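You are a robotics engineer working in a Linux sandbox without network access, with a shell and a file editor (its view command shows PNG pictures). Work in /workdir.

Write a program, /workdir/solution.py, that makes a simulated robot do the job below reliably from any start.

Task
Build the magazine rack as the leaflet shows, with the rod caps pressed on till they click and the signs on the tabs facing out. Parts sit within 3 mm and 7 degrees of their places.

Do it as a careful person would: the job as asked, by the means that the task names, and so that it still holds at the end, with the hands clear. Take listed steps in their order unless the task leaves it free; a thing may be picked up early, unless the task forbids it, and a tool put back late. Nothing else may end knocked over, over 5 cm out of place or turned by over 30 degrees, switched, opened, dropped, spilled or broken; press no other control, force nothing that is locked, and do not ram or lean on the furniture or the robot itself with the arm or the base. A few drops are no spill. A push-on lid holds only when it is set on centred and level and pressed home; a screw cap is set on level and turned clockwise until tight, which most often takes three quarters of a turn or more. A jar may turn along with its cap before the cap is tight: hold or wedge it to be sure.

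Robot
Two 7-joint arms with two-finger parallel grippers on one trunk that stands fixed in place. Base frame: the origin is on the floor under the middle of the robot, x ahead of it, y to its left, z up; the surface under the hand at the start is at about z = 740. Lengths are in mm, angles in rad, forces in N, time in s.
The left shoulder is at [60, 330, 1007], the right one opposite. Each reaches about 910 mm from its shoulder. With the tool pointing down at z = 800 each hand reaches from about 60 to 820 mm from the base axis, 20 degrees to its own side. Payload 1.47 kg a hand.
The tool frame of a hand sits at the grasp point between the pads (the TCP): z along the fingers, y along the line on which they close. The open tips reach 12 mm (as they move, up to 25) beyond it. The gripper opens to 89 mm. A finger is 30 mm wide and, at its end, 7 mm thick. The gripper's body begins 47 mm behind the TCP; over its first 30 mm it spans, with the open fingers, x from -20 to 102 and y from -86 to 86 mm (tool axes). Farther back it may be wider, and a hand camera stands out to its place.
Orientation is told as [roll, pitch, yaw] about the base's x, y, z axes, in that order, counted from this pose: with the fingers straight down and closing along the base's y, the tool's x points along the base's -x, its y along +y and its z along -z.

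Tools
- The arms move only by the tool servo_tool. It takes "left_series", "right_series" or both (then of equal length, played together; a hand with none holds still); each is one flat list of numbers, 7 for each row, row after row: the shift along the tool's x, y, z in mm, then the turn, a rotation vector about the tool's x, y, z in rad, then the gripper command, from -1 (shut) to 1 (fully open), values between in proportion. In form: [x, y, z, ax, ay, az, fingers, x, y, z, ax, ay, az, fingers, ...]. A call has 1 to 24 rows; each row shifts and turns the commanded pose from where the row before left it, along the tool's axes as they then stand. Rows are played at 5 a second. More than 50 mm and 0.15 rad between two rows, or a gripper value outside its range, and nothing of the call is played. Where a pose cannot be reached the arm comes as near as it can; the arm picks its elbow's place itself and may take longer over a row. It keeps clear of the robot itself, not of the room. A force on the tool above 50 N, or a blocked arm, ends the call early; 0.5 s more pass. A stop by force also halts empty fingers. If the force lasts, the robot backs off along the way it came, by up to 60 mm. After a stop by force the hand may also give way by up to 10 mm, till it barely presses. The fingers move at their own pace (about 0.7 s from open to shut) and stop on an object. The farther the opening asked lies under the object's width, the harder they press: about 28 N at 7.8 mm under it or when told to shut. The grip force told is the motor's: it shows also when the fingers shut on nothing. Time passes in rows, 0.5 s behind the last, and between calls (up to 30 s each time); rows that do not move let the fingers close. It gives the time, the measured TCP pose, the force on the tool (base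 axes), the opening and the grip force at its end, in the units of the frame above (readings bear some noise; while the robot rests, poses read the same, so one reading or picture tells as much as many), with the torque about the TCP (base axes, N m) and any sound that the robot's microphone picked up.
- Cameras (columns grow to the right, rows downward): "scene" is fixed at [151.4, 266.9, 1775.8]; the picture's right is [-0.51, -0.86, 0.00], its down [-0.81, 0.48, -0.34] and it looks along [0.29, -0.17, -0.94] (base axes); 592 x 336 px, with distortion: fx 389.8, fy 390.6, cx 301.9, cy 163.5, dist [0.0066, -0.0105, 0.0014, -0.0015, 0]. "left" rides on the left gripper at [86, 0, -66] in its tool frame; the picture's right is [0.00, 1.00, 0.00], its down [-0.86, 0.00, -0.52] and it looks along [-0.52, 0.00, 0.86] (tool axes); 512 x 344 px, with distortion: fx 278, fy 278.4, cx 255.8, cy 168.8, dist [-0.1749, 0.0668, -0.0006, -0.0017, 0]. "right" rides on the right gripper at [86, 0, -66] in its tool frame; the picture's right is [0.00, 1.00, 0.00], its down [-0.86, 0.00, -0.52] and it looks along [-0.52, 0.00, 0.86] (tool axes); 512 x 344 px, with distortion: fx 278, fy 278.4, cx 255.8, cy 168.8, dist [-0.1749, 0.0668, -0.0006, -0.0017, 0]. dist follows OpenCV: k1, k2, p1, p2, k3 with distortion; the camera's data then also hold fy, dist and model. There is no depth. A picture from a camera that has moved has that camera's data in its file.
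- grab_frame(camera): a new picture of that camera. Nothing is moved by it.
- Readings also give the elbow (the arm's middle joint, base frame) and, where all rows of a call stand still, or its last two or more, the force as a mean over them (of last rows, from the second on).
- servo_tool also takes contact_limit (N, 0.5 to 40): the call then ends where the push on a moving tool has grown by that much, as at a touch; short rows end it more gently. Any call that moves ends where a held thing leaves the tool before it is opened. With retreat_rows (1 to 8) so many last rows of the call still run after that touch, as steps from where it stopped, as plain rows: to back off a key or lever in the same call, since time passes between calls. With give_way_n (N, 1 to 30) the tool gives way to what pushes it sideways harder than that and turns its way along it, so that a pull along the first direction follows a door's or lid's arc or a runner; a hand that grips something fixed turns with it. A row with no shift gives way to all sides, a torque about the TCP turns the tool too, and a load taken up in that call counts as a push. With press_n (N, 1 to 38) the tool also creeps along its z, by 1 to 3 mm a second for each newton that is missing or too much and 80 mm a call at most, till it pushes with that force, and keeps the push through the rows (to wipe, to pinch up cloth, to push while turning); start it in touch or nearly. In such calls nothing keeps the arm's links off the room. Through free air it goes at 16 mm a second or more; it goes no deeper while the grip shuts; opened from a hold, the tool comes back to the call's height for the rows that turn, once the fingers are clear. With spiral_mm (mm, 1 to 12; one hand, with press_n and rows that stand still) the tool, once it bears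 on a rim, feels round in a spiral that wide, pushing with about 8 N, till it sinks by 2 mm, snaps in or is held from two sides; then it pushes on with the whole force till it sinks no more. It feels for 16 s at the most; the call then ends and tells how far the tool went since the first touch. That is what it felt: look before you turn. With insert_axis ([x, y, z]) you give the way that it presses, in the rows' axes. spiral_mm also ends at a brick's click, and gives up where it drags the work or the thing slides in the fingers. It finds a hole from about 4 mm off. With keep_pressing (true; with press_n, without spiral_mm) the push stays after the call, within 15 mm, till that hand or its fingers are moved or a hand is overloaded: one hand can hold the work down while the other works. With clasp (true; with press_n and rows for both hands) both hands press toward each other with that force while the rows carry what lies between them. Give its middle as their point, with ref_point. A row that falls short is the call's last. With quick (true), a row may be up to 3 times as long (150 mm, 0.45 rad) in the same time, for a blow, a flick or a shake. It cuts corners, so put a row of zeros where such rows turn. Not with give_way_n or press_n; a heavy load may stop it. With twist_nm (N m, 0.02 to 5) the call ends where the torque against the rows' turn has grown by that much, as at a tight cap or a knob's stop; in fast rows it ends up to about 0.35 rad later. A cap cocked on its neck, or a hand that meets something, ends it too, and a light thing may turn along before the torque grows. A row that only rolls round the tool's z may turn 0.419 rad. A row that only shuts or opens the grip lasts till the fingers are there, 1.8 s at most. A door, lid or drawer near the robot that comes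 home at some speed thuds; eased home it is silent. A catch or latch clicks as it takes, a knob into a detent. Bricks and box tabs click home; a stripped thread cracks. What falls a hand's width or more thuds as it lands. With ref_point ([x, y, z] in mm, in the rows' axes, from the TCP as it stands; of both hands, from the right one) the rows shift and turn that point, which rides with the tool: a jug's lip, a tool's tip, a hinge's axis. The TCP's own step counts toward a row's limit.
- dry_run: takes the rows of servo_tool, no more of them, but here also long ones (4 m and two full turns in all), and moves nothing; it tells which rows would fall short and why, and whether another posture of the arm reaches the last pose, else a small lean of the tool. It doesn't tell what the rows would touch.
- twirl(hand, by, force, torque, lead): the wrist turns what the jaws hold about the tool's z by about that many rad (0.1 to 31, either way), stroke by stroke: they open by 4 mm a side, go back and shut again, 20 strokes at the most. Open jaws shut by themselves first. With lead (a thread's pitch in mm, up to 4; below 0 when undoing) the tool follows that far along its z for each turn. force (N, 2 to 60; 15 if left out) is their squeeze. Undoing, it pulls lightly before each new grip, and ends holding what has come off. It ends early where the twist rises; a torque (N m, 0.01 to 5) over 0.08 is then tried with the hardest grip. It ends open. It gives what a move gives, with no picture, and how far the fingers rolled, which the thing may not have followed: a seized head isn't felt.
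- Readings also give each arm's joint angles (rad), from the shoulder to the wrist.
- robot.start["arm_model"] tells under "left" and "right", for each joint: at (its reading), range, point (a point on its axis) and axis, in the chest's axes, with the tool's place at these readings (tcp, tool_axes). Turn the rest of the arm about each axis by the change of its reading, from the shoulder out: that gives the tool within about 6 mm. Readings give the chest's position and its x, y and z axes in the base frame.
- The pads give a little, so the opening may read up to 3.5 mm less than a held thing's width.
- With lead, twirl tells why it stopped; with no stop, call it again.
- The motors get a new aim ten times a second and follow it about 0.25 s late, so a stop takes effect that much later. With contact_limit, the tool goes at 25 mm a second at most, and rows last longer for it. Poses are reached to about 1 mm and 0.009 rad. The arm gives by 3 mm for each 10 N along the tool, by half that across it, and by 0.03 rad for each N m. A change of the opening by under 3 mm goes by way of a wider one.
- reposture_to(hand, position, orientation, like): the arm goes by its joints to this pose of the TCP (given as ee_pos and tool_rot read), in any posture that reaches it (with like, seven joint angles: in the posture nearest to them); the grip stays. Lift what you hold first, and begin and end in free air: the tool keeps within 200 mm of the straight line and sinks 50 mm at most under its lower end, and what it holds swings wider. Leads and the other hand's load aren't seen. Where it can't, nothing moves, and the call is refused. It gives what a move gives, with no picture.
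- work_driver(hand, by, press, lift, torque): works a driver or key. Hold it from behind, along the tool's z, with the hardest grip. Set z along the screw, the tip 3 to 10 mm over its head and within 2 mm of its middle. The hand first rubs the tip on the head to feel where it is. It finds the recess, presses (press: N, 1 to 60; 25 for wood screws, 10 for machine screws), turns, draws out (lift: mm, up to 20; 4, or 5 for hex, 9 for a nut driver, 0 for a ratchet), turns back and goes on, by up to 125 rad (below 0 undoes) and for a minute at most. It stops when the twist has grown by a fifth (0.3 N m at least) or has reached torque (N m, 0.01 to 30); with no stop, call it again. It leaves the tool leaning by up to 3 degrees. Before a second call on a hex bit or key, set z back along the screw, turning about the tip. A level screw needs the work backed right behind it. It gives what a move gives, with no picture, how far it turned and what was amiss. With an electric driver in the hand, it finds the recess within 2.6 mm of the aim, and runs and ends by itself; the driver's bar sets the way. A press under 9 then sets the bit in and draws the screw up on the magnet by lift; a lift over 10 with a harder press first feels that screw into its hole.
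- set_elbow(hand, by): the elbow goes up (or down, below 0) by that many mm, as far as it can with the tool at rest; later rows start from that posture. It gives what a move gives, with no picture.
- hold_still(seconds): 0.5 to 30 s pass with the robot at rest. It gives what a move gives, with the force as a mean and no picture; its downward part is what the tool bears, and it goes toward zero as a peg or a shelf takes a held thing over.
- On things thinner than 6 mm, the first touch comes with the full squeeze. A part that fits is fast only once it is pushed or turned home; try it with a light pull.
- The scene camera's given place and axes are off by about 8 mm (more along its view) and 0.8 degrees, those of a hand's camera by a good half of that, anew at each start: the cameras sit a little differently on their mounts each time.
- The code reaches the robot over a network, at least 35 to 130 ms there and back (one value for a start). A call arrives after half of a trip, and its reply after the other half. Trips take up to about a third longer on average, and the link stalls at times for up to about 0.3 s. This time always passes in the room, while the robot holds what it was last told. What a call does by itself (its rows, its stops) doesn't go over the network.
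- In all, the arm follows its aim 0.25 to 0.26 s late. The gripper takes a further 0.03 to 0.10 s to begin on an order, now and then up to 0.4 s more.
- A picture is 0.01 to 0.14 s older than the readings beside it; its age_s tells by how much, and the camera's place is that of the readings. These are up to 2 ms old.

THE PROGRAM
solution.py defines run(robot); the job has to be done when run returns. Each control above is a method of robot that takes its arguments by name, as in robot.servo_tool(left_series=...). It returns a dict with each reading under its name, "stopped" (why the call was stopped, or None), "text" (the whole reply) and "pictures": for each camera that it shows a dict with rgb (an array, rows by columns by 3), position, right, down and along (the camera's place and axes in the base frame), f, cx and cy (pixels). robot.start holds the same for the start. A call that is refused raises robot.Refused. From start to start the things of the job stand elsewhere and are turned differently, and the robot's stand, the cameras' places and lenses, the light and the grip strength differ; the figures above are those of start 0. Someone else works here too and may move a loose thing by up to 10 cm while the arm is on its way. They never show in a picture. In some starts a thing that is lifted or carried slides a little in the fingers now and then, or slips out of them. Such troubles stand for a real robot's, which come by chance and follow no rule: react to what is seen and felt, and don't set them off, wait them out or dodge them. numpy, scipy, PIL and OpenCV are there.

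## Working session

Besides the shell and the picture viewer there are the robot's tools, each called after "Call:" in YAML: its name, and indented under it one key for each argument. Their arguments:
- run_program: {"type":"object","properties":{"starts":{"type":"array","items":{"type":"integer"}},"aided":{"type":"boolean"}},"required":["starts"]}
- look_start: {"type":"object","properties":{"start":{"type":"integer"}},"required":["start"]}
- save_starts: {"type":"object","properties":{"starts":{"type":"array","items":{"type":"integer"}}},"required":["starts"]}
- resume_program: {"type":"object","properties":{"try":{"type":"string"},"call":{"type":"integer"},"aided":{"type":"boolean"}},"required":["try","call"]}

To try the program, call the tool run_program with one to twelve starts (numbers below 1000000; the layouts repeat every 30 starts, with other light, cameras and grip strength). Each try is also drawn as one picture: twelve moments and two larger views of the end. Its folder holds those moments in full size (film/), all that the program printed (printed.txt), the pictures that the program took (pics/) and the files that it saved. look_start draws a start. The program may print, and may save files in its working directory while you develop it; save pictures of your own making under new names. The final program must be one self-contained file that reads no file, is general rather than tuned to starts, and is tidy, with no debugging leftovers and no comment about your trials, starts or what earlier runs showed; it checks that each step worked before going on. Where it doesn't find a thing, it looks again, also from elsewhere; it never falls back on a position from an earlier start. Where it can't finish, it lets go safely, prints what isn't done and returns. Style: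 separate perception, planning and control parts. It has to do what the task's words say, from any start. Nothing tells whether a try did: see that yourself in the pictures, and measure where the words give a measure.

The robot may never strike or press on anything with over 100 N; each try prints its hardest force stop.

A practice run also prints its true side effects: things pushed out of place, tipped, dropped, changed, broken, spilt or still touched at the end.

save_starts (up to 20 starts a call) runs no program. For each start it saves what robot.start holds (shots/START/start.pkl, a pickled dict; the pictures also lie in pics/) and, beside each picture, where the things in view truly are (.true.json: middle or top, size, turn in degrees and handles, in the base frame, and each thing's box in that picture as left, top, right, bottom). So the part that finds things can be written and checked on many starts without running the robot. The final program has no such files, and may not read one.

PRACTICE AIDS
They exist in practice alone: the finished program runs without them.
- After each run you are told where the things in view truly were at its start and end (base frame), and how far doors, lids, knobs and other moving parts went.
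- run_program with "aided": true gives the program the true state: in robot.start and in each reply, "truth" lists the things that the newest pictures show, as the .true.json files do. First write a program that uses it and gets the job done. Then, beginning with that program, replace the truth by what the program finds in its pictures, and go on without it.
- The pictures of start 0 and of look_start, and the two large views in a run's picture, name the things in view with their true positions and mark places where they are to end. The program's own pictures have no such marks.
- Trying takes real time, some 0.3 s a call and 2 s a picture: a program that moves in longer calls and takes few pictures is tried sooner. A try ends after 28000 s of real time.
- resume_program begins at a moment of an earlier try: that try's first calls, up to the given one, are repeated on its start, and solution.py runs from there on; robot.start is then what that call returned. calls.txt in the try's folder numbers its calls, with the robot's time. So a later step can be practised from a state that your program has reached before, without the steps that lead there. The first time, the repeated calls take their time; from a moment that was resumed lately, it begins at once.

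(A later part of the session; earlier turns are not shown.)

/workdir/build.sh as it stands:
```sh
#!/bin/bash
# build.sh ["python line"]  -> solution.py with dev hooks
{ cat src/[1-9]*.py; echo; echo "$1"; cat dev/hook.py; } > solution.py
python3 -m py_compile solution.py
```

```bash
cd /workdir && cat src/5_plan.py src/6_control.py
```

```text
# ---------------------------------------------------------------------------------------------
# Planning: poses of the tool, grasps and places
# ---------------------------------------------------------------------------------------------

SHOULDERS = {"left": np.array([60.0, 330.0]), "right": np.array([60.0, -330.0])}
CAMERA_DIP = 58.8                  # how far the camera looks below the level when the fingers point down
DIP = 4.5                          # how deep a tilted plate's corner goes into its slot at first
PRESSED_IN = 0.6                   # how much lower a corner reads than the face on which it has stopped


def tool_at(place, yaw, lean=0.0):
    """Fingers down, with the camera looking toward the yaw; a lean swings both that way."""
    return at(*place, pitch=-lean, yaw=yaw) @ FINGERS_DOWN


def viewpoint(target, apart, yaw, dip):
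    """The tool's pose from which its camera looks at a point."""
    axes = (tool_at((0, 0, 0), yaw, CAMERA_DIP - dip) @ CAMERA_MOUNT).axes
    return Pose(np.array(target) - apart * axes[:, 2], axes) @ CAMERA_MOUNT.inv()


def upright_posture(side, tool):
    """Rough joint angles for a pose, with the elbow over the line from the shoulder to the hand."""
    dx, dy = tool.p[:2] - SHOULDERS[side]
    sense = 1 if side == "right" else -1
    azimuth = np.arctan2(dy, dx)
    wrist = (sense * (azimuth - np.radians(tool.yaw))) % (2 * np.pi) - np.pi
    return [float(sense * azimuth), 0.0, 0.0, 2.0, 0.0, 1.1, float(wrist)]


def pinch(point, yaw, lean, width, depth):
    """The tool's pose in which the shut fingers' tips reach so far past a point."""
    return tool_at(point, yaw, lean) @ at(z=depth - tip_reach(width))


class Part(NamedTuple):
    """How a kind of part is found and taken."""
    name: str
    finder: Callable
    lookouts: list                 # sets of viewpoints in the rack's frame, to be tried in turn
    at_rest: Shape
    carried: Shape
    grasp: Pose                    # the tool in the part's frame
    width: float                   # between the fingers
    opening: float
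    slides: np.ndarray             # the shifts that it may make between the pads
    play: tuple                    # the slack for fitting it there
    colour: Colour = None
    middle: np.ndarray = None      # of its coloured patch, in its frame
    height: float = 0.0            # of that middle over the project board
    yaw: float = 0.0


DOWNWARD = grid(zs=np.arange(-14, 3.1, 0.5))


def board_part(plate, tint):
    lookouts = [[viewpoint((x, y, 110), apart, 180, 80) for y in ys]
                for x, apart, ys in ((0, 270, (170, 260, 350)), (30, 300, (400, 300, 200)))]
    return Part(plate.name, find_boards, lookouts, top_edge_shape(plate, tint), face_shape(plate, 6),
                grasp=pinch((0, 0, plate.height), 180, 0, plate.thickness, 19.5), width=plate.thickness, opening=22,
                slides=grid(span(15, 1.5), [0], span(15, 1.5)), play=(2, 0.3, 2, 0.2, 1, 0.1))


def rod_part():
    bodies = [round_vertices(ROD_SHAFT), round_vertices(ROD_HEAD)]
    lookouts = [[viewpoint((70, -275, 0), 250, 90, 75)],
                [viewpoint((0, -300, 0), 330, 90, 80), viewpoint((60, -300, 0), 330, 130, 70)]]
    return Part("rod", find_rods, lookouts,
                body_shape(bodies, 4, WOOD), body_shape(bodies, 3, None, lambda x, y, z: (y > 80) | (np.hypot(x, z) > 5)),
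                grasp=pinch((0, -18.5, 0), 90, 25, 22, 9), width=22, opening=40,
                slides=DOWNWARD, play=(0.1, 0.1, 1.5, 2, 0, 1))


def cap_part():
    red = COLOURS["red"]
    body = [round_vertices(CAP_BODY)]
    lookouts = [[viewpoint((-20, -260, 0), 240, 270, 55)], [viewpoint((20, -250, 0), 320, 250, 60)]]
    return Part("rod cap", find_coloured, lookouts, body_shape(body, 2, red.tint), body_shape(body, 2),
                grasp=pinch((0, 16.5, 0), 270, 8, 22, 3.8), width=22, opening=40,
                slides=DOWNWARD, play=(0.5, 1.5, 1.5, 2, 0, 1), colour=red, middle=np.array([0, 11.0, 0]), height=11)


def tab_part(name):
    colour = COLOURS[name]
    body = [plate_vertices(TAB)]
    lookouts = [[viewpoint((-105, -250, 0), 270, 0, 66)], [viewpoint((-90, -240, 0), 340, -25, 68)]]
    return Part(f"{name} tab", find_coloured, lookouts,
                body_shape(body, 2, colour.tint, lambda x, y, z: z > 12), None,
                grasp=pinch((0, 6, TAB.height), -90, 13, TAB.length, 22), width=TAB.length, opening=48,
                slides=DOWNWARD, play=(0.7, 1.5, 2, 2.5, 0.7, 0.7),
                colour=colour, middle=np.array([0, 0, 24.0]), height=24, yaw=90)


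def squared_by_pads(part, held):
    """The pads centre a part and set it square; it keeps only its shift and its turn in their plane."""
    return Pose().nudged(Pose().step_to(held @ part.grasp) * (1, 0, 1, 0, 1, 0)) @ part.grasp.inv()


BOARD_PARTS = {DIVIDER: board_part(DIVIDER, BRIGHT), END_BOARD: board_part(END_BOARD, None)}
ROD_PART = rod_part()
CAP_PART = cap_part()
HEAD_END = body_shape([round_vertices(ROD_HEAD)], 2, None, lambda x, y, z: y < -5)
CAP_END = body_shape([round_vertices(CAP_BODY)], 2, CAP_PART.colour.tint, lambda x, y, z: y > 8)

# (target on the rack, distance, yaw, dip)
CALIBRATION_SIGHTS = {
    "left": (((30, -50, 0), 300, 180, 58), ((-50, 50, 0), 270, 180, 85), ((0, 0, 0), 330, 270, 85),
             ((0, 30, 0), 330, 235, 55), ((0, -30, 0), 330, 115, 70)),
    "right": (((0, 0, 0), 330, 170, 85), ((50, -50, 0), 300, 130, 60), ((-50, -50, 0), 290, 90, 74),
              ((0, 0, 0), 330, 90, 45)),
}
OVER_ALL = END_BOARD.height + 45   # with the TCP so high over the base, a hand and a small part clear every board
CLEAR_OF_RACK = -210.0             # and right of this y they pass beside it
INSPECTION = at(SLOT_X, 2 * SLOT_PITCH, END_BOARD.height - 5)
INSPECTOR = viewpoint((SLOT_X, 30, 120), 420, 90, 40)
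WATCH_POST = viewpoint((SLOT_X, -100, 40), 320, 90, 75)
TOP_VIEW, LEFT_VIEW, RIGHT_VIEW = (viewpoint((SLOT_X, y, 100), 300, 180, 85) for y in (40, 115, -115))
PARKING = {"left": tool_at((0, 230, 290), 180), "right": tool_at((0, -400, 290), 90)}
# The boards hide most of the base from above; these places show its rim.
BASE_FROM_RIGHT = [INSPECTOR, viewpoint((-30, -100, 0), 420, 90, 62)]
BASE_FROM_FRONT = [viewpoint((-130, -40, 0), 330, 0, 66), viewpoint((-130, 30, 0), 380, 0, 72)]


def board_slot(index):
    return at(SLOT_X, index * SLOT_PITCH)


def tab_slot(index):
    """Counted from the left; a tab's y axis points out of its sign."""
    return at(TAB_SLOT_X, (1.5 - index) * SLOT_PITCH, yaw=90)


def rod_place(end):
    """At the near (-1) or far (1) end of the boards."""
    return at(SLOT_X + end * HOLE_X, min(END_BOARD_SLOTS) * SLOT_PITCH - END_BOARD.thickness / 2, HOLE_Z - SLOT_DEPTH)


def cap_place(rod):
    return rod @ at(y=ROD_LENGTH - CAP_BORE_DEPTH)


def tilted_in(slot, plate, inset, across, lift, tilt):
    """A plate with one lower corner dipped into its slot, when the lift is 0; it tilts about the slot's rim."""
    rim = np.array([-plate.length / 2, 0, DIP])
    return slot @ at(rim[0] + inset, across, lift, pitch=-tilt) @ Pose(-rim)


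def next_try(misses):
    """Where across a slot to try, given the places at which the plate stood on the rim."""
    spots = span(5, 0.1)
    belief = (1 + (spots / 0.8) ** 2) ** -1.5
    for miss in misses:
        belief *= 1 - 0.8 * np.exp(-0.5 * ((spots - miss) / 0.55) ** 2)
    return spots[ndimage.gaussian_filter1d(belief, 6).argmax()]


def route(start, end):
    """The corners of a way in the rack's frame: up, across and down. Right of the rack it may stay lower."""
    def raised(pose, height=None):
        return pose.shifted(UP * max(0.0, (height or (OVER_ALL if pose.p[1] > CLEAR_OF_RACK else 110)) - pose.p[2]))

    up, down = raised(start), raised(end)
    if (up.p[1] > CLEAR_OF_RACK) == (down.p[1] > CLEAR_OF_RACK):
        return [up, down, end]
    border = up.nudged(up.step_to(down) * (CLEAR_OF_RACK - up.p[1]) / (down.p[1] - up.p[1]))
    return [up, raised(border, OVER_ALL), down, end]


# ---------------------------------------------------------------------------------------------
# Control: the hands
# ---------------------------------------------------------------------------------------------

MAX_ROWS = 24


class Link:
    """The robot, with its hands, its newest readings and the sounds that it has heard."""

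    def __init__(self, robot):
        self.robot = robot
        self.readings = dict(robot.start)
        self.sounds = ""
        self.hands = Hand(self, "left"), Hand(self, "right")

    def call(self, tool, **arguments):
        try:
            reply = getattr(self.robot, tool)(**arguments)
        except self.robot.Refused as refusal:
            raise Trouble(f"the robot refused {tool}: {refusal}") from refusal
        self.readings.update(reply)
        self.sounds += str(reply.get("heard") or "")
        return reply

    def play(self, moves, **options):
        """Runs one hand or both through poses, one to a row. Tells why they were stopped, if they were."""
        for first in range(0, max(map(len, moves.values())), MAX_ROWS):
            ways = {hand: [hand.aim, *stations[first:first + MAX_ROWS]] for hand, stations in moves.items()}
            series = {f"{hand.side}_series": hand.rows(way) for hand, way in ways.items()}
            stopped = self.call("servo_tool", **series, **options)["stopped"]
            if not stopped and any(distance(hand.pose, way[-1]) > 15 for hand, way in ways.items()):
                stopped = "out of reach"
            for hand, way in ways.items():
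                hand.aim = nearest_on(way, hand.pose) if stopped else way[-1]
            for hand in self.hands:
                hand.check_load(stopped)
            if stopped:
                return stopped
        return None

    def together(self, targets, rows, **options):
        """Moves both hands at once, each in a straight line."""
        return self.play({hand: between(hand.aim, target, rows) for hand, target in targets.items()}, **options)


def between(start, end, count):
    way = start.step_to(end)
    return [start.nudged(way * (k + 1) / count) for k in range(count)]


def nearest_on(way, tool):
    """The commanded pose after a stop: it lies on the rows' line, as far along as the tool got."""
    behind = way[0].shifted(10 * unit(way[0].p - way[1].p))
    line = [pose for a, b in zip([behind, *way], way) for pose in between(a, b, int(10 * distance(a, b)) + 5)]
    nearest = min(line, key=lambda pose: distance(pose, tool))
    return nearest if distance(nearest, tool) < 4 else tool


class Load:
    """A part between the fingers."""

    def __init__(self, part, held, home):
        self.part = part
        self.held = held           # its pose in the tool's frame
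        self.home = home           # where it was taken
        self.sign = None           # the pattern on it, if it is a tab


class Hand:
    """One arm with its gripper and camera."""

    def __init__(self, link, side):
        self.link, self.side = link, side
        self.camera = Camera()
        self.aim = self.pose
        self.opening = FULL_GAP
        self.load = None

    def reading(self, name):
        return self.link.readings[f"{self.side}_{name}"]

    @property
    def pose(self):
        return at(*self.reading("ee_pos"), *np.degrees(self.reading("tool_rot"))) @ FINGERS_DOWN

    @property
    def gap(self):
        return self.reading("finger_gap")

    def holds(self, part):
        return -3.5 < self.gap - part.width < 2

    def check_load(self, stopped):
        told = f"({self.side} hand): the held thing left" in (stopped or "")
        if self.load and not self.opening and (told or not self.holds(self.load.part)):
            part, self.load = self.load.part, None
            self.open_to(part.opening)
            self.open_to(part.opening)
            raise Lost(f"the {part.name} has left the fingers")

    @property
    def load_pose(self):
        return self.pose @ self.load.held

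    def bringing(self, place):
        """The tool's pose that brings the load to a place."""
        return place @ self.load.held.inv()

    def look(self):
        picture = self.link.call("grab_frame", camera=self.side)["pictures"][self.side]
        return View(picture, self.camera, self.pose, self.gap)

    def rows(self, way):
        grip = 2 * self.opening / FULL_GAP - 1
        return [float(value) for a, b in zip(way, way[1:]) for value in (*a.step_to(b), grip)]

    def _stations(self, waypoints, step, most=np.inf):
        stations = []
        for start, end in zip((self.aim, *waypoints), waypoints):
            turn = np.linalg.norm(start.step_to(end)[3:])
            count = max(distance(start, end) / step, turn / min(0.14, step / 150))
            stations += between(start, end, int(min(most, np.ceil(count - 1e-3))))
        return stations or [self.aim]

    def go(self, *waypoints, step=40, rest=0):
        """Moves through free air in straight lines, by `step` mm a row.

        The tool scatters about its commanded pose, so each arrival corrects only a share of what it is off.
        """
        stopped = self.link.play({self: self._stations(waypoints, step) + [waypoints[-1]] * rest})
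        if stopped:
            raise Trouble(f"the {self.side} hand did not get through: {stopped}")
        self.aim = self.aim.nudged(0.35 * self.aim.step_to(self.pose))

    def close_in(self, target, way, distances):
        """Goes to a pose in stages, from a direction, to arrive more exactly."""
        for apart in (*distances, 0):
            self.go(target.shifted(apart * np.asarray(way)), step=20)

    def feel(self, target, limit, step, **options):
        """Moves until the push on the hand has grown by the limit. Tells whether it met something."""
        return bool(self.link.play({self: self._stations([target], step, MAX_ROWS)}, contact_limit=limit, **options))

    def open_to(self, opening, rest=2):
        self.opening = opening
        self.link.play({self: [self.aim] * rest})

    def swing_to(self, target):
        """Goes to a pose by the joints and takes a posture with the elbow up."""
        angles = Rotation.from_matrix(target.axes @ FINGERS_DOWN.axes).as_euler("xyz")
        reply = self.link.call("reposture_to", hand=self.side, position=target.p.tolist(),
                               orientation=angles.tolist(), like=upright_posture(self.side, target))
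        self.aim = self.pose
        if reply["stopped"]:
            raise Trouble(f"the {self.side} arm was stopped: {reply['stopped']}")
```

```bash
cd /workdir && cat src/7_steps.py
```

```text
# ---------------------------------------------------------------------------------------------
# The job, step by step
# ---------------------------------------------------------------------------------------------

class Builder:
    """Knows the hands, where the rack stands and what is in it, and does the leaflet's steps."""

    def __init__(self, robot):
        self.link = Link(robot)
        self.left, self.right = self.link.hands
        self.tab_hand = None
        self.rack = self.mat = None
        self.sightings = {}
        self.boards = {}
        self.tabs = []

    def travel(self, hand, target, opening=None, step=40, rest=0):
        """Takes a hand over everything to a pose. Its fingers move only once they are up."""
        corners = [self.rack @ pose for pose in route(self.rack.inv() @ hand.aim, self.rack.inv() @ target)]
        if opening not in (None, hand.opening):
            if distance(hand.aim, corners[0]) > 5:
                hand.go(corners.pop(0), step=step)
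            hand.opening = opening
        hand.go(*corners, step=step, rest=rest)

    def look_from(self, hand, viewpoint_on_rack):
        self.travel(hand, self.rack @ viewpoint_on_rack, opening=None if hand.load else FULL_GAP, rest=2)
        return hand.look()

    def park(self, hand):
        self.travel(hand, self.mat @ at(z=BASE_SIZE[2]) @ PARKING[hand.side])

    # Step 1: the base -------------------------------------------------------------------------

    def survey_base(self):
        for hand in (self.left, self.right):
            hand.go(hand.aim.shifted((0, 0, max(0.0, TABLE_Z + 340 - hand.aim.p[2]))))
        self.right.swing_to(tool_at((400, -400, TABLE_Z + 340), 120))
        overviews = [viewpoint((x, y, MAT_Z), 450, 180, 80) for x, y in ((450, 130), (450, 330), (400, -70))]
        self.left.swing_to(overviews[0])
        for overview in overviews:
            self.left.go(overview)
            views = [self.left.look()]
            self.rack, quality = find_base(views[0])
            if quality > GOOD_FIT:
                break
        else:
            raise Trouble("the base is not to be seen")
        for hand in (self.left, self.right):
            views += [self.look_from(hand, viewpoint(*sight)) for sight in CALIBRATION_SIGHTS[hand.side]]
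            self.rack, quality = calibrate(views, self.rack)
            self.mat = self.rack @ at(z=-BASE_SIZE[2])
            note('cal', P6(self.rack), quality, hand.camera.mount_error * [1, 1, 1, 1e3, 1e3, 1e3])
            if quality < GOOD_FIT:
                raise Trouble("the pictures of the base do not agree")
            hand.camera.grey = grey_of_mat([view for view in views if view.camera is hand.camera], self.mat)
            if hand is self.left:
                self.park(hand)

    def follow_base(self, hand, view, noise=0.9):
        """Keeps up with the base, which stands loose. Tells whether the picture showed it about where it was."""
        boxes = [box_round(plate, board_slot(index)) for index, plate in self.boards.items()]
        shape = base_shape(boxes + [box_round(TAB, tab_slot(index)) for index in self.tabs])
        found = first = refit_base([view], shape, self.rack)
        if found.quality < GOOD_FIT:
            note('base lost', found.quality)
            lookouts = BASE_FROM_FRONT if hand is self.tab_hand else BASE_FROM_RIGHT
            found = refind_base([self.look_from(hand, lookout) for lookout in lookouts], shape, self.rack)
        note('base', P6(self.rack.inv() @ found.pose)[[0, 1, 5]], round(found.quality, 2))
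        if found.quality < GOOD_FIT:
            raise Trouble("the base is not to be seen")
        corners = grid((-130, 130), (-80, 80))
        shift = np.linalg.norm(found.pose @ corners - self.rack @ corners, axis=1).max()
        if shift > noise:
            self.rack = found.pose
        return found is first and shift < 5

    # Taking and leaving parts -----------------------------------------------------------------

    def sight(self, hand, part):
        """Where such a part lies, from an earlier look or a new one."""
        known = self.sightings.setdefault(part.name, [])
        for lookout in part.lookouts:
            if not known:
                known += part.finder([self.look_from(hand, place) for place in lookout], self.mat, part)
        if not known:
            raise Trouble(f"no {part.name} is to be seen")
        return known.pop(0).pose

    def fetch(self, hand, part):
        """Takes a part and lifts it out of its holder."""
        for _ in range(4):
            place = self.sight(hand, part)
            above = (place @ part.grasp).shifted(55 * UP)
            self.travel(hand, above, opening=part.opening, rest=2)
            place, quality = fit([hand.look()], part.at_rest, place, (1.5, 1.5, 0.3, 0, 0, 1))
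            note('close', part.name, P6(self.rack.inv() @ place), round(quality, 2))
            if quality > FAIR_FIT and self.grip(hand, part, place):
                hand.load = Load(part, squared_by_pads(part, hand.pose.inv() @ place), place)
                if part.carried is None:
                    view = hand.look()
                    hand.load.sign = sign_pattern(view, [view.tool @ hand.load.held])[0]
                hand.go(hand.aim.shifted(25 * UP), step=10)
                return
            hand.go(above)
            self.sightings[part.name].clear()
        raise Trouble(f"the {part.name} could not be taken")

    def grip(self, hand, part, place):
        """Shuts the fingers on a part; a little higher, if they catch on its holder."""
        grasp = place @ part.grasp
        hand.close_in(grasp.shifted(28 * UP), UP, (12,))
        if hand.feel(grasp, limit=5, step=4):
            note('grip blocked', P6(grasp.inv() @ hand.pose))
            return False
        for lift in (0, 1, 2):
            if lift:
                hand.go(grasp.shifted(lift * UP))
            hand.open_to(0)
            note('grip', lift, hand.gap, P6(grasp.inv() @ hand.pose))
            if hand.holds(part):
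                return True
            hand.open_to(part.opening)
        return False

    def measure_load(self, hand, view):
        """Finds how the part lies between the fingers. Tells whether the picture showed it."""
        load, tool = hand.load, view.tool if view.camera is hand.camera else hand.pose
        guess = tool @ load.held
        found = find_carried(view, load.part, guess) if load.sign is None else follow_sign(view, load.sign, guess)
        note('held', P6(guess.inv() @ found.pose), round(found.quality, 2))
        if found.quality > FAIR_FIT:
            load.held = tool.inv() @ found.pose
        return found.quality > FAIR_FIT

    def release(self, hand, opening=None):
        """Lets a standing part settle between barely opened fingers before they leave it."""
        hand.open_to(hand.load.part.width + 3.5, rest=4)
        hand.load = None
        if opening:
            hand.open_to(opening)
        hand.go(hand.aim.shifted(35 * UP), step=10)

    def leave(self, hand):
        """Lets go of a rod's head or of a cap."""
        hand.load = None
        hand.open_to(ROD_PART.opening)
        hand.go(hand.aim @ at(z=-50), step=15)

    # Steps 2, 3 and 6: flat parts into slots --------------------------------------------------

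    def dip_corner(self, hand, plate, slot, unsure):
        """Feels for the slot with a lower corner of the tilted plate. Gives where across it went in, if it did.

        A stop on the rim tells the corner's true height, which corrects its place along the unsure direction.
        """
        def corner():
            return slot.inv() @ hand.load_pose @ (-plate.length / 2, 0, 0)

        misses = []
        for _ in range(8):
            across = next_try(misses)
            over, dipped = (hand.bringing(tilted_in(slot, plate, plate.inset, across, lift, plate.tilt))
                            for lift in (DIP + 2.5, 0))
            hand.close_in(over, UP, () if misses else (8, 4))
            blocked = hand.feel(dipped, limit=3, step=0.7)
            note('peck', round(across, 2), blocked, corner().round(2), hand.reading('wrist_force'))
            if not blocked or corner()[2] < 1.7 - DIP:
                return across
            error = corner()[2] + PRESSED_IN
            if abs(error) > 2.5:
                break
            if not misses:
                hand.load.held = hand.pose.inv() @ hand.load_pose.shifted(-error * unsure / unsure[2])
            misses.append(corner()[1])
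        return None

    def enter_slot(self, hand, plate, slot, unsure=UP):
        """Dips one corner into the slot, slides it to the slot's end and lowers the other. Tells whether it is in."""
        across = self.dip_corner(hand, plate, slot, unsure)
        if across is None:
            return False
        wall = hand.feel(hand.bringing(tilted_in(slot, plate, -2, across, 0, plate.tilt)), limit=3, step=0.7)
        inset = (slot.inv() @ hand.aim @ hand.load.held @ (-plate.length / 2, 0, DIP))[0] + plate.length / 2
        note('wall', wall, round(inset, 2), hand.reading('wrist_force'))
        lift = -1 - plate.last_tilt / 3.5
        for slack in (0, 0.6):
            hand.feel(hand.bringing(tilted_in(slot, plate, inset + slack, across, lift, plate.last_tilt)), limit=6, step=1.2)
            note('level', P6(slot.inv() @ hand.load_pose), hand.reading('wrist_force'), hand.reading('torque'))
            if (slot.inv() @ hand.load_pose @ (plate.length / 2, 0, 0))[2] > -1.4:
                return False
        return True

    def inspect_board(self):
        """Shows the carried board to the right camera."""
        hand = self.left
        shown = hand.bringing(self.rack @ INSPECTION)
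        hand.go(hand.aim.shifted(UP * (shown.p[2] - hand.aim.p[2])), shown, step=30, rest=2)
        view = self.look_from(self.right, INSPECTOR)
        self.follow_base(self.right, view)
        seen = self.measure_load(hand, view)
        hand.load.held = squared_by_pads(hand.load.part, hand.load.held)
        return seen

    def set_board(self, plate, index):
        hand, part = self.left, BOARD_PARTS[plate]
        self.travel(self.right, self.rack @ INSPECTOR)
        self.fetch(hand, part)
        for _ in range(4):
            if not self.inspect_board():
                continue
            slot = self.rack @ board_slot(index)
            hand.go(*(hand.bringing(slot @ at(z=height)) for height in (DIVIDER.height + 5, 25)), step=30)
            if self.enter_slot(hand, plate, slot):
                hand.feel(hand.aim.shifted(-12 * UP), limit=10, step=1.2)
                note('seated', P6(slot.inv() @ hand.load_pose), hand.reading('wrist_force'), hand.reading('torque'))
                if (slot.inv() @ hand.load_pose).p[2] < 2.7 - SLOT_DEPTH:
                    self.release(hand, part.opening)
                    self.boards[index] = plate
                    return
        raise Trouble(f"the {part.name} does not go into its slot")

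    def choose_tab_hand(self):
        """The tabs are set from the robot's side, by the arm that has more room there."""
        self.park(self.left)
        self.park(self.right)
        self.tab_hand = self.left if self.rack.p[1] < 135 else self.right
        if self.tab_hand is self.left:
            self.right.go(tool_at((450, -600, TABLE_Z + 340), 90))
        self.tab_hand.swing_to(self.rack @ tool_at((-60, -150, 310), 0))

    def set_tab(self, index, colour):
        if not self.tab_hand:
            self.choose_tab_hand()
        hand, part = self.tab_hand, tab_part(colour)
        self.fetch(hand, part)
        for attempt in range(5):
            hover = hand.bringing(self.rack @ tab_slot(index) @ at(z=DIP + 10 + 3 * attempt))
            if distance(hand.aim, hover) > 40:
                self.travel(hand, hover, step=30, rest=2)
            else:
                hand.go(hand.aim.shifted(12 * UP), hover, step=10, rest=2)
            view = hand.look()
            if self.measure_load(hand, view) and self.follow_base(hand, view, noise=0):
                if self.enter_slot(hand, TAB, self.rack @ tab_slot(index), unsure=hand.load_pose.p - view.pose.p):
                    self.release(hand)
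                    if not self.press_tab(index):
                        raise Lost(f"the {part.name} has not stayed in its slot")
                    self.tabs.append(index)
                    if index and not self.press_tab(index - 1):
                        raise Trouble("the tab beside it has left its slot")
                    return
        raise Trouble(f"the {part.name} does not go into its slot")

    def press_tab(self, index):
        """Pushes a tab home with the shut fingers. The height at which they stop tells whether it is there."""
        hand = self.tab_hand
        on_top = self.rack @ tab_slot(index) @ pinch((0, 6, TAB.height - SLOT_DEPTH), -90, 13, 0, 1.4)
        hand.opening = 0
        hand.go(on_top.shifted(22 * UP), on_top.shifted(12 * UP), step=15, rest=2)
        for limit in (5, 10, 15):
            met = hand.feel(on_top.shifted(-7 * UP), limit=limit, step=1.2)
            too_high = hand.pose.p[2] - on_top.p[2]
            note('pressed', index, met, (hand.pose.p - on_top.p).round(2), hand.reading('wrist_force'))
            if too_high < 1.3:
                break
        hand.go(on_top.shifted(22 * UP), step=15)
        if too_high > 2.5:
            raise Trouble("a tab is jammed in its slot")
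        return too_high > -3

    # Step 4: the rods -------------------------------------------------------------------------

    def thread_rod(self, end):
        hand = self.right
        self.park(self.left)
        self.follow_base(hand, self.look_from(hand, WATCH_POST))
        self.fetch(hand, ROD_PART)
        place = self.rack @ rod_place(end)
        before = place @ at(y=-ROD_LENGTH - 15)
        hand.go(hand.bringing(before @ at(y=-30)), hand.bringing(before), step=30, rest=2)
        for _ in range(5):
            if self.measure_load(hand, hand.look()):
                hand.close_in(hand.bringing(before @ at(y=10)), -place.axes[:, 1], (10, 5))
                if self.push_rod(place):
                    hand.load = None
                    self.straighten_boards(end)
                    self.leave(hand)
                    return
            hand.go(hand.bringing(before), step=10, rest=2)
        raise Trouble("the rod does not go through the boards")

    def push_rod(self, place):
        """Tells whether the rod went through. Once two boards guide it, the hand gives way to them."""
        hand = self.right
        if hand.feel(hand.bringing(place @ at(y=-135)), limit=6, step=5):
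            note('rod blocked', P6(place.inv() @ hand.load_pose), hand.reading('wrist_force'), hand.reading('torque'))
            return False
        for _ in range(4):
            hand.feel(hand.bringing(place @ at(y=-1)), limit=6, step=5, give_way_n=1)
            note('rod', P6(place.inv() @ hand.load_pose), hand.reading('wrist_force'), hand.reading('torque'))
            if (place.inv() @ hand.load_pose).p[1] > -5:
                return True
            hand.go(hand.aim.shifted(-12 * place.axes[:, 1]), step=6)
        return False

    def take_rod(self, end):
        """Grips a rod that lies in the rack by its head and brings it to its place. Gives that place."""
        hand = self.right
        for lookout in (WATCH_POST, WATCH_POST.shifted((40 * end, -40, 0))):
            view = self.look_from(hand, lookout)
            self.follow_base(hand, view)
            head = find_along([view], HEAD_END, self.rack @ rod_place(end) @ at(z=-0.7), 16)
            note('head', P6((self.rack @ rod_place(end)).inv() @ head.pose), round(head.quality, 2))
            if head.quality > GOOD_FIT:
                break
        else:
            raise Trouble("the rod's head is not to be seen")
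        place = self.rack @ rod_place(end) @ at(y=-1)
        grasp = place @ at(y=place.step_to(head.pose)[1]) @ ROD_PART.grasp
        self.travel(hand, grasp @ at(z=-60), opening=ROD_PART.opening)
        hand.go(grasp @ at(z=-30))
        if not hand.feel(grasp, limit=5, step=5):
            hand.open_to(0)
        if not hand.holds(ROD_PART):
            raise Trouble("the rod's head could not be gripped")
        hand.go(place @ ROD_PART.grasp, step=3)
        return place

    # Step 5: the caps -------------------------------------------------------------------------

    def fit_cap(self, end):
        """The left hand presses a cap on while the right one backs the rod."""
        hand, backer = self.left, self.right
        self.park(backer)
        self.fetch(hand, CAP_PART)
        self.travel(hand, hand.bringing(cap_place(self.rack @ rod_place(end)) @ at(y=60)), step=35)
        rod = self.take_rod(end)
        for _ in range(4):
            hand.go(hand.bringing(cap_place(rod) @ at(y=45)), step=10, rest=2)
            clicked = self.measure_load(hand, hand.look()) and self.press_cap(rod)
            if clicked:
                self.leave(hand)
            backer.go(rod @ ROD_PART.grasp, step=3)
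            if clicked:
                self.straighten_boards(end)
                self.leave(backer)
                return
        raise Trouble("the cap does not click")

    def press_cap(self, rod):
        """Tells whether the cap clicked."""
        hand, backer = self.left, self.right
        place, outward = cap_place(rod), rod.axes[:, 1]
        hand.close_in(hand.bringing(place @ at(y=20)), outward, (12, 6))
        self.link.sounds = ""
        met = hand.feel(hand.bringing(place @ at(y=2)), limit=8, step=1.5)
        for _ in range(10):
            note(met, P6(place.inv() @ hand.load_pose), hand.reading('wrist_force'), backer.reading('wrist_force'), (rod.inv() @ backer.pose @ ROD_PART.grasp.inv()).p, self.link.sounds)
            if "snap" in self.link.sounds or outward @ hand.reading("wrist_force") > 15:
                break
            self.link.together({hand: hand.aim.shifted(-1.5 * outward), backer: backer.aim.shifted(1.5 * outward)}, 2)
        return "snap" in self.link.sounds

    # Setting the rack straight ----------------------------------------------------------------

    def leans(self, views):
        """How far the top of each board that is to be seen lies to the left of its slot."""
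        leans = {}
        for index, plate in self.boards.items():
            seated = self.rack @ board_slot(index) @ at(z=-SLOT_DEPTH)
            found = find_along(views, BOARD_PARTS[plate].at_rest, seated, 19)
            note('     lean', index, round(seated.step_to(found.pose)[1], 1), round(found.quality, 2)) if found.quality < 0.7 else 0
            if found.quality > FAIR_FIT:
                leans[index] = seated.step_to(found.pose)[1]
        note('  leans', [(k, round(float(a), 1)) for k, a in sorted(leans.items())])
        return leans

    def straighten_boards(self, end):
        """Stands up the boards that a rod has dragged along, while the right hand still holds that rod."""
        for _ in range(10):
            leans = self.leans([self.look_from(self.left, TOP_VIEW)])
            index = max(leans, key=lambda index: abs(leans[index]), default=None)
            if index is None or abs(leans[index]) < 2.8:
                break
            self.straighten(index, leans[index], -45 * end)
        self.park(self.left)

    def straighten(self, index, lean, x):
        """Takes a board's top loosely between the fingers and brings it over its slot."""
        hand, plate = self.left, self.boards[index]
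        top = self.rack @ board_slot(index) @ at(x, z=plate.height - SLOT_DEPTH)
        grasp = pinch((0, 0, 0), 180, 0, plate.thickness, 10)
        self.travel(hand, top @ at(y=lean, z=25) @ grasp, opening=20)
        if not hand.feel(top @ at(y=lean) @ grasp, limit=4, step=4):
            hand.open_to(plate.thickness + 3.5)
            hand.go(top @ at(y=-1.5 * np.sign(lean)) @ grasp, step=2, rest=2)
            hand.open_to(18)
        hand.go(hand.aim.shifted(25 * UP), step=10)

    def true_up(self):
        """Checks the boards, rods and caps, and sets them straight if they are not."""
        for _ in range(5):
            self.follow_base(self.right, self.look_from(self.right, WATCH_POST))
            self.park(self.right)
            from_left, from_right = (self.look_from(self.left, place) for place in (LEFT_VIEW, RIGHT_VIEW))
            self.park(self.left)
            leans = self.leans([from_left, from_right])
            offsets = {}
            for end in (-1, 1):
                rod = self.rack @ rod_place(end) @ at(z=-0.7)
                head = find_along([from_right], HEAD_END, rod, 16)
                cap = find_along([from_left], CAP_END, cap_place(rod), 16)
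                note('  rod', end, P6(rod.inv() @ head.pose)[:3], round(head.quality, 2), P6(cap_place(rod).inv() @ cap.pose)[:3], round(cap.quality, 2))
                if min(head.quality, cap.quality) < FAIR_FIT or abs(cap_place(head.pose).step_to(cap.pose)[1]) > 3:
                    raise Trouble("a cap does not sit on its rod")
                offsets[end] = abs(rod.step_to(head.pose)[1] + 0.6)
            end = max(offsets, key=offsets.get)
            if offsets[end] < 1.6 and len(leans) == len(self.boards) and max(map(abs, leans.values())) < 3.5:
                return
            self.take_rod(end)
            self.straighten_boards(end)
            self.leave(self.right)
        raise Trouble("the boards and rods do not stay in their places")

    # The whole job ----------------------------------------------------------------------------

    def steps(self):
        def numbered(plate, slots):
            return [(f"{plate.name} {k + 1}", partial(self.set_board, plate, slot)) for k, slot in enumerate(slots)]

        ends = {"near": -1, "far": 1}
        return [("finding the base", self.survey_base),
                *numbered(DIVIDER, DIVIDER_SLOTS),
                *numbered(END_BOARD, END_BOARD_SLOTS),
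                *((f"{name} rod", partial(self.thread_rod, end)) for name, end in ends.items()),
                *((f"{name} cap", partial(self.fit_cap, end)) for name, end in ends.items()),
                ("setting the boards straight", self.true_up),
                *((f"{colour} tab", partial(self.set_tab, k, colour)) for k, colour in enumerate(TABS_FROM_LEFT))]

    def carry_out(self, step):
        """Does a step, and begins it anew if its part has left the fingers."""
        for _ in range(2):
            try:
                return step()
            except Lost as loss:
                print(f"Looking again, since {loss}")
                note(f"Looking again, since {loss}")
                self.sightings.clear()
                if self.right.holds(ROD_PART):
                    self.leave(self.right)
        return step()

    def put_back(self, hand):
        """Returns a load to where it was taken. One that is caught in the rack is left there."""
        load = hand.load
        if not hand.feel(hand.aim.shifted(20 * UP), limit=8, step=4):
            home = hand.bringing(load.home)
            high = max(hand.aim.p[2], home.p[2] + END_BOARD.height + 25 if load.part.finder is find_boards else 0)
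            hand.go(hand.aim.shifted((high - hand.aim.p[2]) * UP))
            self.travel(hand, home.shifted((high - home.p[2]) * UP))
            for across in (0, 1.5, -1.5):
                hand.go((home @ at(y=across)).shifted(35 * UP))
                hand.feel((home @ at(y=across)).shifted(-2 * UP), limit=5, step=2)
                if hand.pose.p[2] - home.p[2] < 5:
                    break
        self.release(hand, load.part.opening)

    def stand_clear(self):
        """Lets go of everything safely and lifts both hands."""
        for hand in (self.left, self.right):
            try:
                if hand.load:
                    self.put_back(hand)
                elif hand.holds(ROD_PART):
                    self.leave(hand)
                hand.go(hand.aim.shifted(max(0.0, MAT_Z + BASE_SIZE[2] + OVER_ALL - hand.aim.p[2]) * UP))
            except Trouble as trouble:
                print(f"The {hand.side} hand is not clear, since {trouble}")


def run(robot):
    builder = Builder(robot)
    steps = builder.steps()
    steps = dev_steps(builder)
    for count, (name, step) in enumerate(steps):
        note('=====', name)
        try:
            builder.carry_out(step)
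        except Trouble as trouble:
            print(f"Stopped at: {name}, since {trouble}.")
            note(f"Stopped at: {name}, since {trouble}.")
            print("Not done:", ", ".join(name for name, _ in steps[count:]))
            break
    else:
        print("The rack is built.")
    builder.stand_clear()
```

```bash
cd /workdir && cat dev/hook.py dev/off.py dev/stats.py; ls; ls dev; ls runs 2>/dev/null | tail -30
```

```text
# ===== development hooks =====
import pickle as _pk, sys as _sys
np.set_printoptions(precision=2, suppress=True, linewidth=200)
def P6(p): return np.r_[p.p, Rotation.from_matrix(p.axes).as_euler('xyz', degrees=True)].round(2)
_LOG = []
class _Spy:
    def __init__(s, r):
        s.old = []; s._r = r; s.start = r.start; s.Refused = r.Refused; s.f = open('trace.txt', 'w')
        if 'FROM' in globals():
            _LOG.extend(_pk.load(open(f'/workdir/runs/{FROM[0]}/log.pk', 'rb'))[:FROM[1] + 1]); s.start = {}
            for o in _LOG:
                if not isinstance(o[2], str): s.start.update(o[2])
        else: _LOG.append(('start', {}, s.start))
    def __getattr__(s, n):
        def call(**k):
            if len(_LOG) < len(s.old):
                o = s.old[len(_LOG)]; assert o[0] == n, ('replay differs', len(_LOG), o[0], n)
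                _LOG.append(o)
                if isinstance(o[2], str): raise s.Refused(o[2])
                return o[2]
            try: rep = getattr(s._r, n)(**k)
            except s.Refused as e:
                _LOG.append((n, k, str(e))); print(len(_LOG) - 1, n, 'REFUSED', e, file=s.f, flush=True); raise
            _LOG.append((n, k, rep))
            hs = [h for h in ('left', 'right') if h + '_series' in k or k.get('hand') == h]
            o = {a: b for a, b in k.items() if 'series' not in a and a not in ('position', 'orientation', 'like', 'hand')}
            line = f"{len(_LOG)-1} {n[:5]} {o or ''}"
            for h in hs:
                if h + '_ee_pos' in rep:
                    line += f" t{rep['time_s']} {h[0]} n{len(k.get(h+'_series',[]))//7} {rep[h+'_ee_pos']} {np.degrees(rep[h+'_tool_rot']).round(1)} F{rep[h+'_wrist_force']} T{rep[h+'_torque']} g{rep[h+'_finger_gap']} e{rep[h+'_elbow'][2]:.0f}"
            ex = [l for l in rep.get('text', '').split('\n') if not l.startswith(('left_', 'right_', 'chest', 'time_s', 'taken', 'left joints', 'right joints'))]
            print(line, *ex, file=s.f, flush=True)
            return rep
        return call
def note(*a):
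    print(f'[{len(_LOG)-1}]', *a, file=_NOTES, flush=True)
_NOTES = open('notes.txt', 'w') if 'OFFLINE' not in globals() else _sys.stdout
_run = run
def run(robot):
    try: _run(_Spy(robot))
    finally: _pk.dump(_LOG, open('log.pk', 'wb'))
def dev_steps(b):
    steps = b.steps()
    if 'ONLY' in globals(): steps = [s for s in steps if any(k in s[0] for k in ONLY)]
    if 'FROM' not in globals(): return steps
    rd = {}; V = []
    for n, k, r in _LOG:
        if isinstance(r, str): continue
        rd.update(r)
        if n == 'grab_frame' and len(V) < 10:
            h = k['camera']; V.append(View(r['pictures'][h], getattr(b, h).camera, at(*rd[h+'_ee_pos'], *np.degrees(rd[h+'_tool_rot'])) @ FINGERS_DOWN, rd[h+'_finger_gap']))
    b.rack = calibrate(V, find_base(V[0]).pose).pose
    b.mat = b.rack @ at(z=-20)
    for h in (b.left, b.right): h.camera.grey = grey_of_mat([v for v in V if v.camera is h.camera], b.mat)
    done = [n for n, _ in steps][:[n for n, _ in steps].index(FROM[2])]
    for n, f in steps:
        if n in done and n.startswith(('divider', 'end board')): b.boards[f.args[1]] = f.args[0]
        if n in done and n.endswith(' tab'): b.tabs.append(f.args[0])
    if b.tabs: b.tab_hand = b.left if b.rack.p[1] < 135 else b.right
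    for h in (b.left, b.right): h.opening = 0 if h.reading('finger_force') > 10 else h.gap
    if 'EXTRA' in globals(): return [('extra', lambda: EXTRA(b))]
    return steps[[n for n, _ in steps].index(FROM[2]):]
# offline helpers
import glob,pickle,sys,time,os
exec(''.join(open(f).read() for f in sorted(glob.glob('/workdir/src/[1-9]*.py'))))
np.set_printoptions(precision=2,suppress=True,linewidth=200)
def P6(p): return np.r_[p.p,Rotation.from_matrix(p.axes).as_euler('xyz',degrees=True)].round(2)
def oldview(f,cam,h):
    p=pickle.load(open(f,'rb'));r=p['read']
    return View(p,cam,at(*r[h+'_ee_pos'],*np.degrees(r[h+'_tool_rot']))@FINGERS_DOWN,r[h+'_finger_gap'])
def draw(v,items=(),s=2,gam=.7,crop=None,label=''):
    im=(255*(np.clip(v.rgb,0,255)/255)**gam).astype(np.uint8)[...,::-1].copy(); im[v.free==0,0]=90
    im=cv2.resize(im,None,fx=s,fy=s,interpolation=cv2.INTER_CUBIC);allp=[]
    for k,(sh,po) in enumerate(items):
        px=v.project(sh.placed(po,v).points);allp.append(px)
        for u in ((px+.5)*s-.5): cv2.circle(im,(int(u[0]*16),int(u[1]*16)),12,[(0,255,0),(255,255,0),(255,0,255)][k%3],-1,cv2.LINE_AA,4)
    if crop and allp:
        a=np.concatenate(allp);lo=np.maximum(a.min(0)-crop,0)*s;hi=(a.max(0)+crop)*s; im=im[int(lo[1]):int(hi[1]),int(lo[0]):int(hi[0])].copy()
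    if im.size==0: im=np.zeros((20,20,3),np.uint8)
    cv2.putText(im,str(label),(2,12),0,.45,(0,255,255))
    return im
def pack(ims,cols,f='/tmp/a.png'):
    R=[]
    for k in range(0,len(ims),cols):
        r=ims[k:k+cols];h=max(i.shape[0] for i in r); R.append(np.hstack([np.pad(i,((0,h-i.shape[0]),(0,4),(0,0))) for i in r]))
    w=max(i.shape[1] for i in R); cv2.imwrite(f,np.vstack([np.pad(i,((0,4),(0,w-i.shape[1]),(0,0))) for i in R]))
def load(run):
    """views by call number"""
    log=pickle.load(open(f'/workdir/runs/{run}/log.pk','rb')); cams={'left':Camera(),'right':Camera()}; rd={}; V={}
    for i,(n,k,r) in enumerate(log):
        if isinstance(r,str): continue
        rd.update(r)
        if n=='grab_frame' and k['camera']!='scene':
            h=k['camera']; V[i]=View(r['pictures'][h],cams[h],at(*rd[h+'_ee_pos'],*np.degrees(rd[h+'_tool_rot']))@FINGERS_DOWN,rd[h+'_finger_gap']); V[i].side=h; V[i].gap=rd[h+'_finger_gap']
    for v in V.values(): v.update()
    return log,V
def note(*a): print(*a)

def calibrated(run):
    log,V=load(run); ks=sorted(V)[:10]; vs=[V[k] for k in ks]
    rack=calibrate(vs,find_base(vs[0]).pose).pose
    for v in V.values(): v.update(); v.free=v._free_of_fingers(v.gap)
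    return log,V,rack
ALLB={**{k:DIVIDER for k in (-1,0,1)},**{k:END_BOARD for k in (-2,2)}}
def full_shape(tabs=()): return base_shape([box_round(p,board_slot(i)) for i,p in ALLB.items()]+[box_round(TAB,tab_slot(i)) for i in tabs])
import sys,re,glob
import numpy as np
for d in sorted(glob.glob(f'/workdir/runs/{sys.argv[1]}*'),key=lambda s:int(s.split('start')[1])):
    out=[];cur=None
    for l in open(d+'/notes.txt'):
        m=re.match(r'\[\d+\] ===== (.*)',l)
        if m: cur={'n':m[1],'peck':0,'held':[],'rod':0,'x':''};out.append(cur);continue
        if cur is None: continue
        if '] peck' in l: cur['peck']+=1
        if '] rod ' in l: cur['rod']+=1
        if 'leans' in l: cur['x']+='l'
        if 'Looking again' in l: cur['x']+='LOST'
        if 'base lost' in l: cur['x']+='BL'
        if 'blocked' in l: cur['x']+='B'
        m=re.match(r'\[\d+\] held \[(.*)\] (.*)',l)
        if m:
            v=np.array(m[1].split(),float); cur['held'].append(v)
    def f(c):
        big=[f"({v[0]:.0f},{v[1]:.0f},{v[2]:.1f},r{v[3]:.0f},p{v[4]:.0f})" for v in c['held'] if np.abs(v[:3]).max()>3]
        n=c['n'].split(); n=n[0][0]+n[-1][0]
        return f"{n}{c['peck'] or c['rod'] or ''}{'h%d'%len(c['held']) if len(c['held'])>1 else ''}{c['x']}{''.join(big)}"
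    print(d.split('_')[-1],' '.join(map(f,out[1:])))
__pycache__
build.sh
dev
pics
runs
shots
solution.py
src
start0
survey.py
cal0.py
cal1.py
cal2.py
colourset.py
ex1.py
ex2.py
ex3.py
ex4.py
ex5.py
ex6.py
hook.py
kin.py
layouts.pk
lib0.py
meas.py
mont.py
off.py
reach.py
replay.py
src_v1
src_v2
src_v3
stats.py
t1.py
vis0.py
016_start3
017_start3
017_start31
018_start1
018_start10
018_start20
018_start4
019_start20
019_start4
020_start1
020_start10
020_start20
020_start4
021_start1
021_start10
021_start20
021_start4
022_start0
022_start11
022_start12
022_start13
022_start14
022_start15
022_start2
022_start5
022_start6
022_start7
022_start8
022_start9
023_start6
```

```bash
cd /workdir && cp -r src dev/src_v4 && ./build.sh ""
```

```text
(no output)
```

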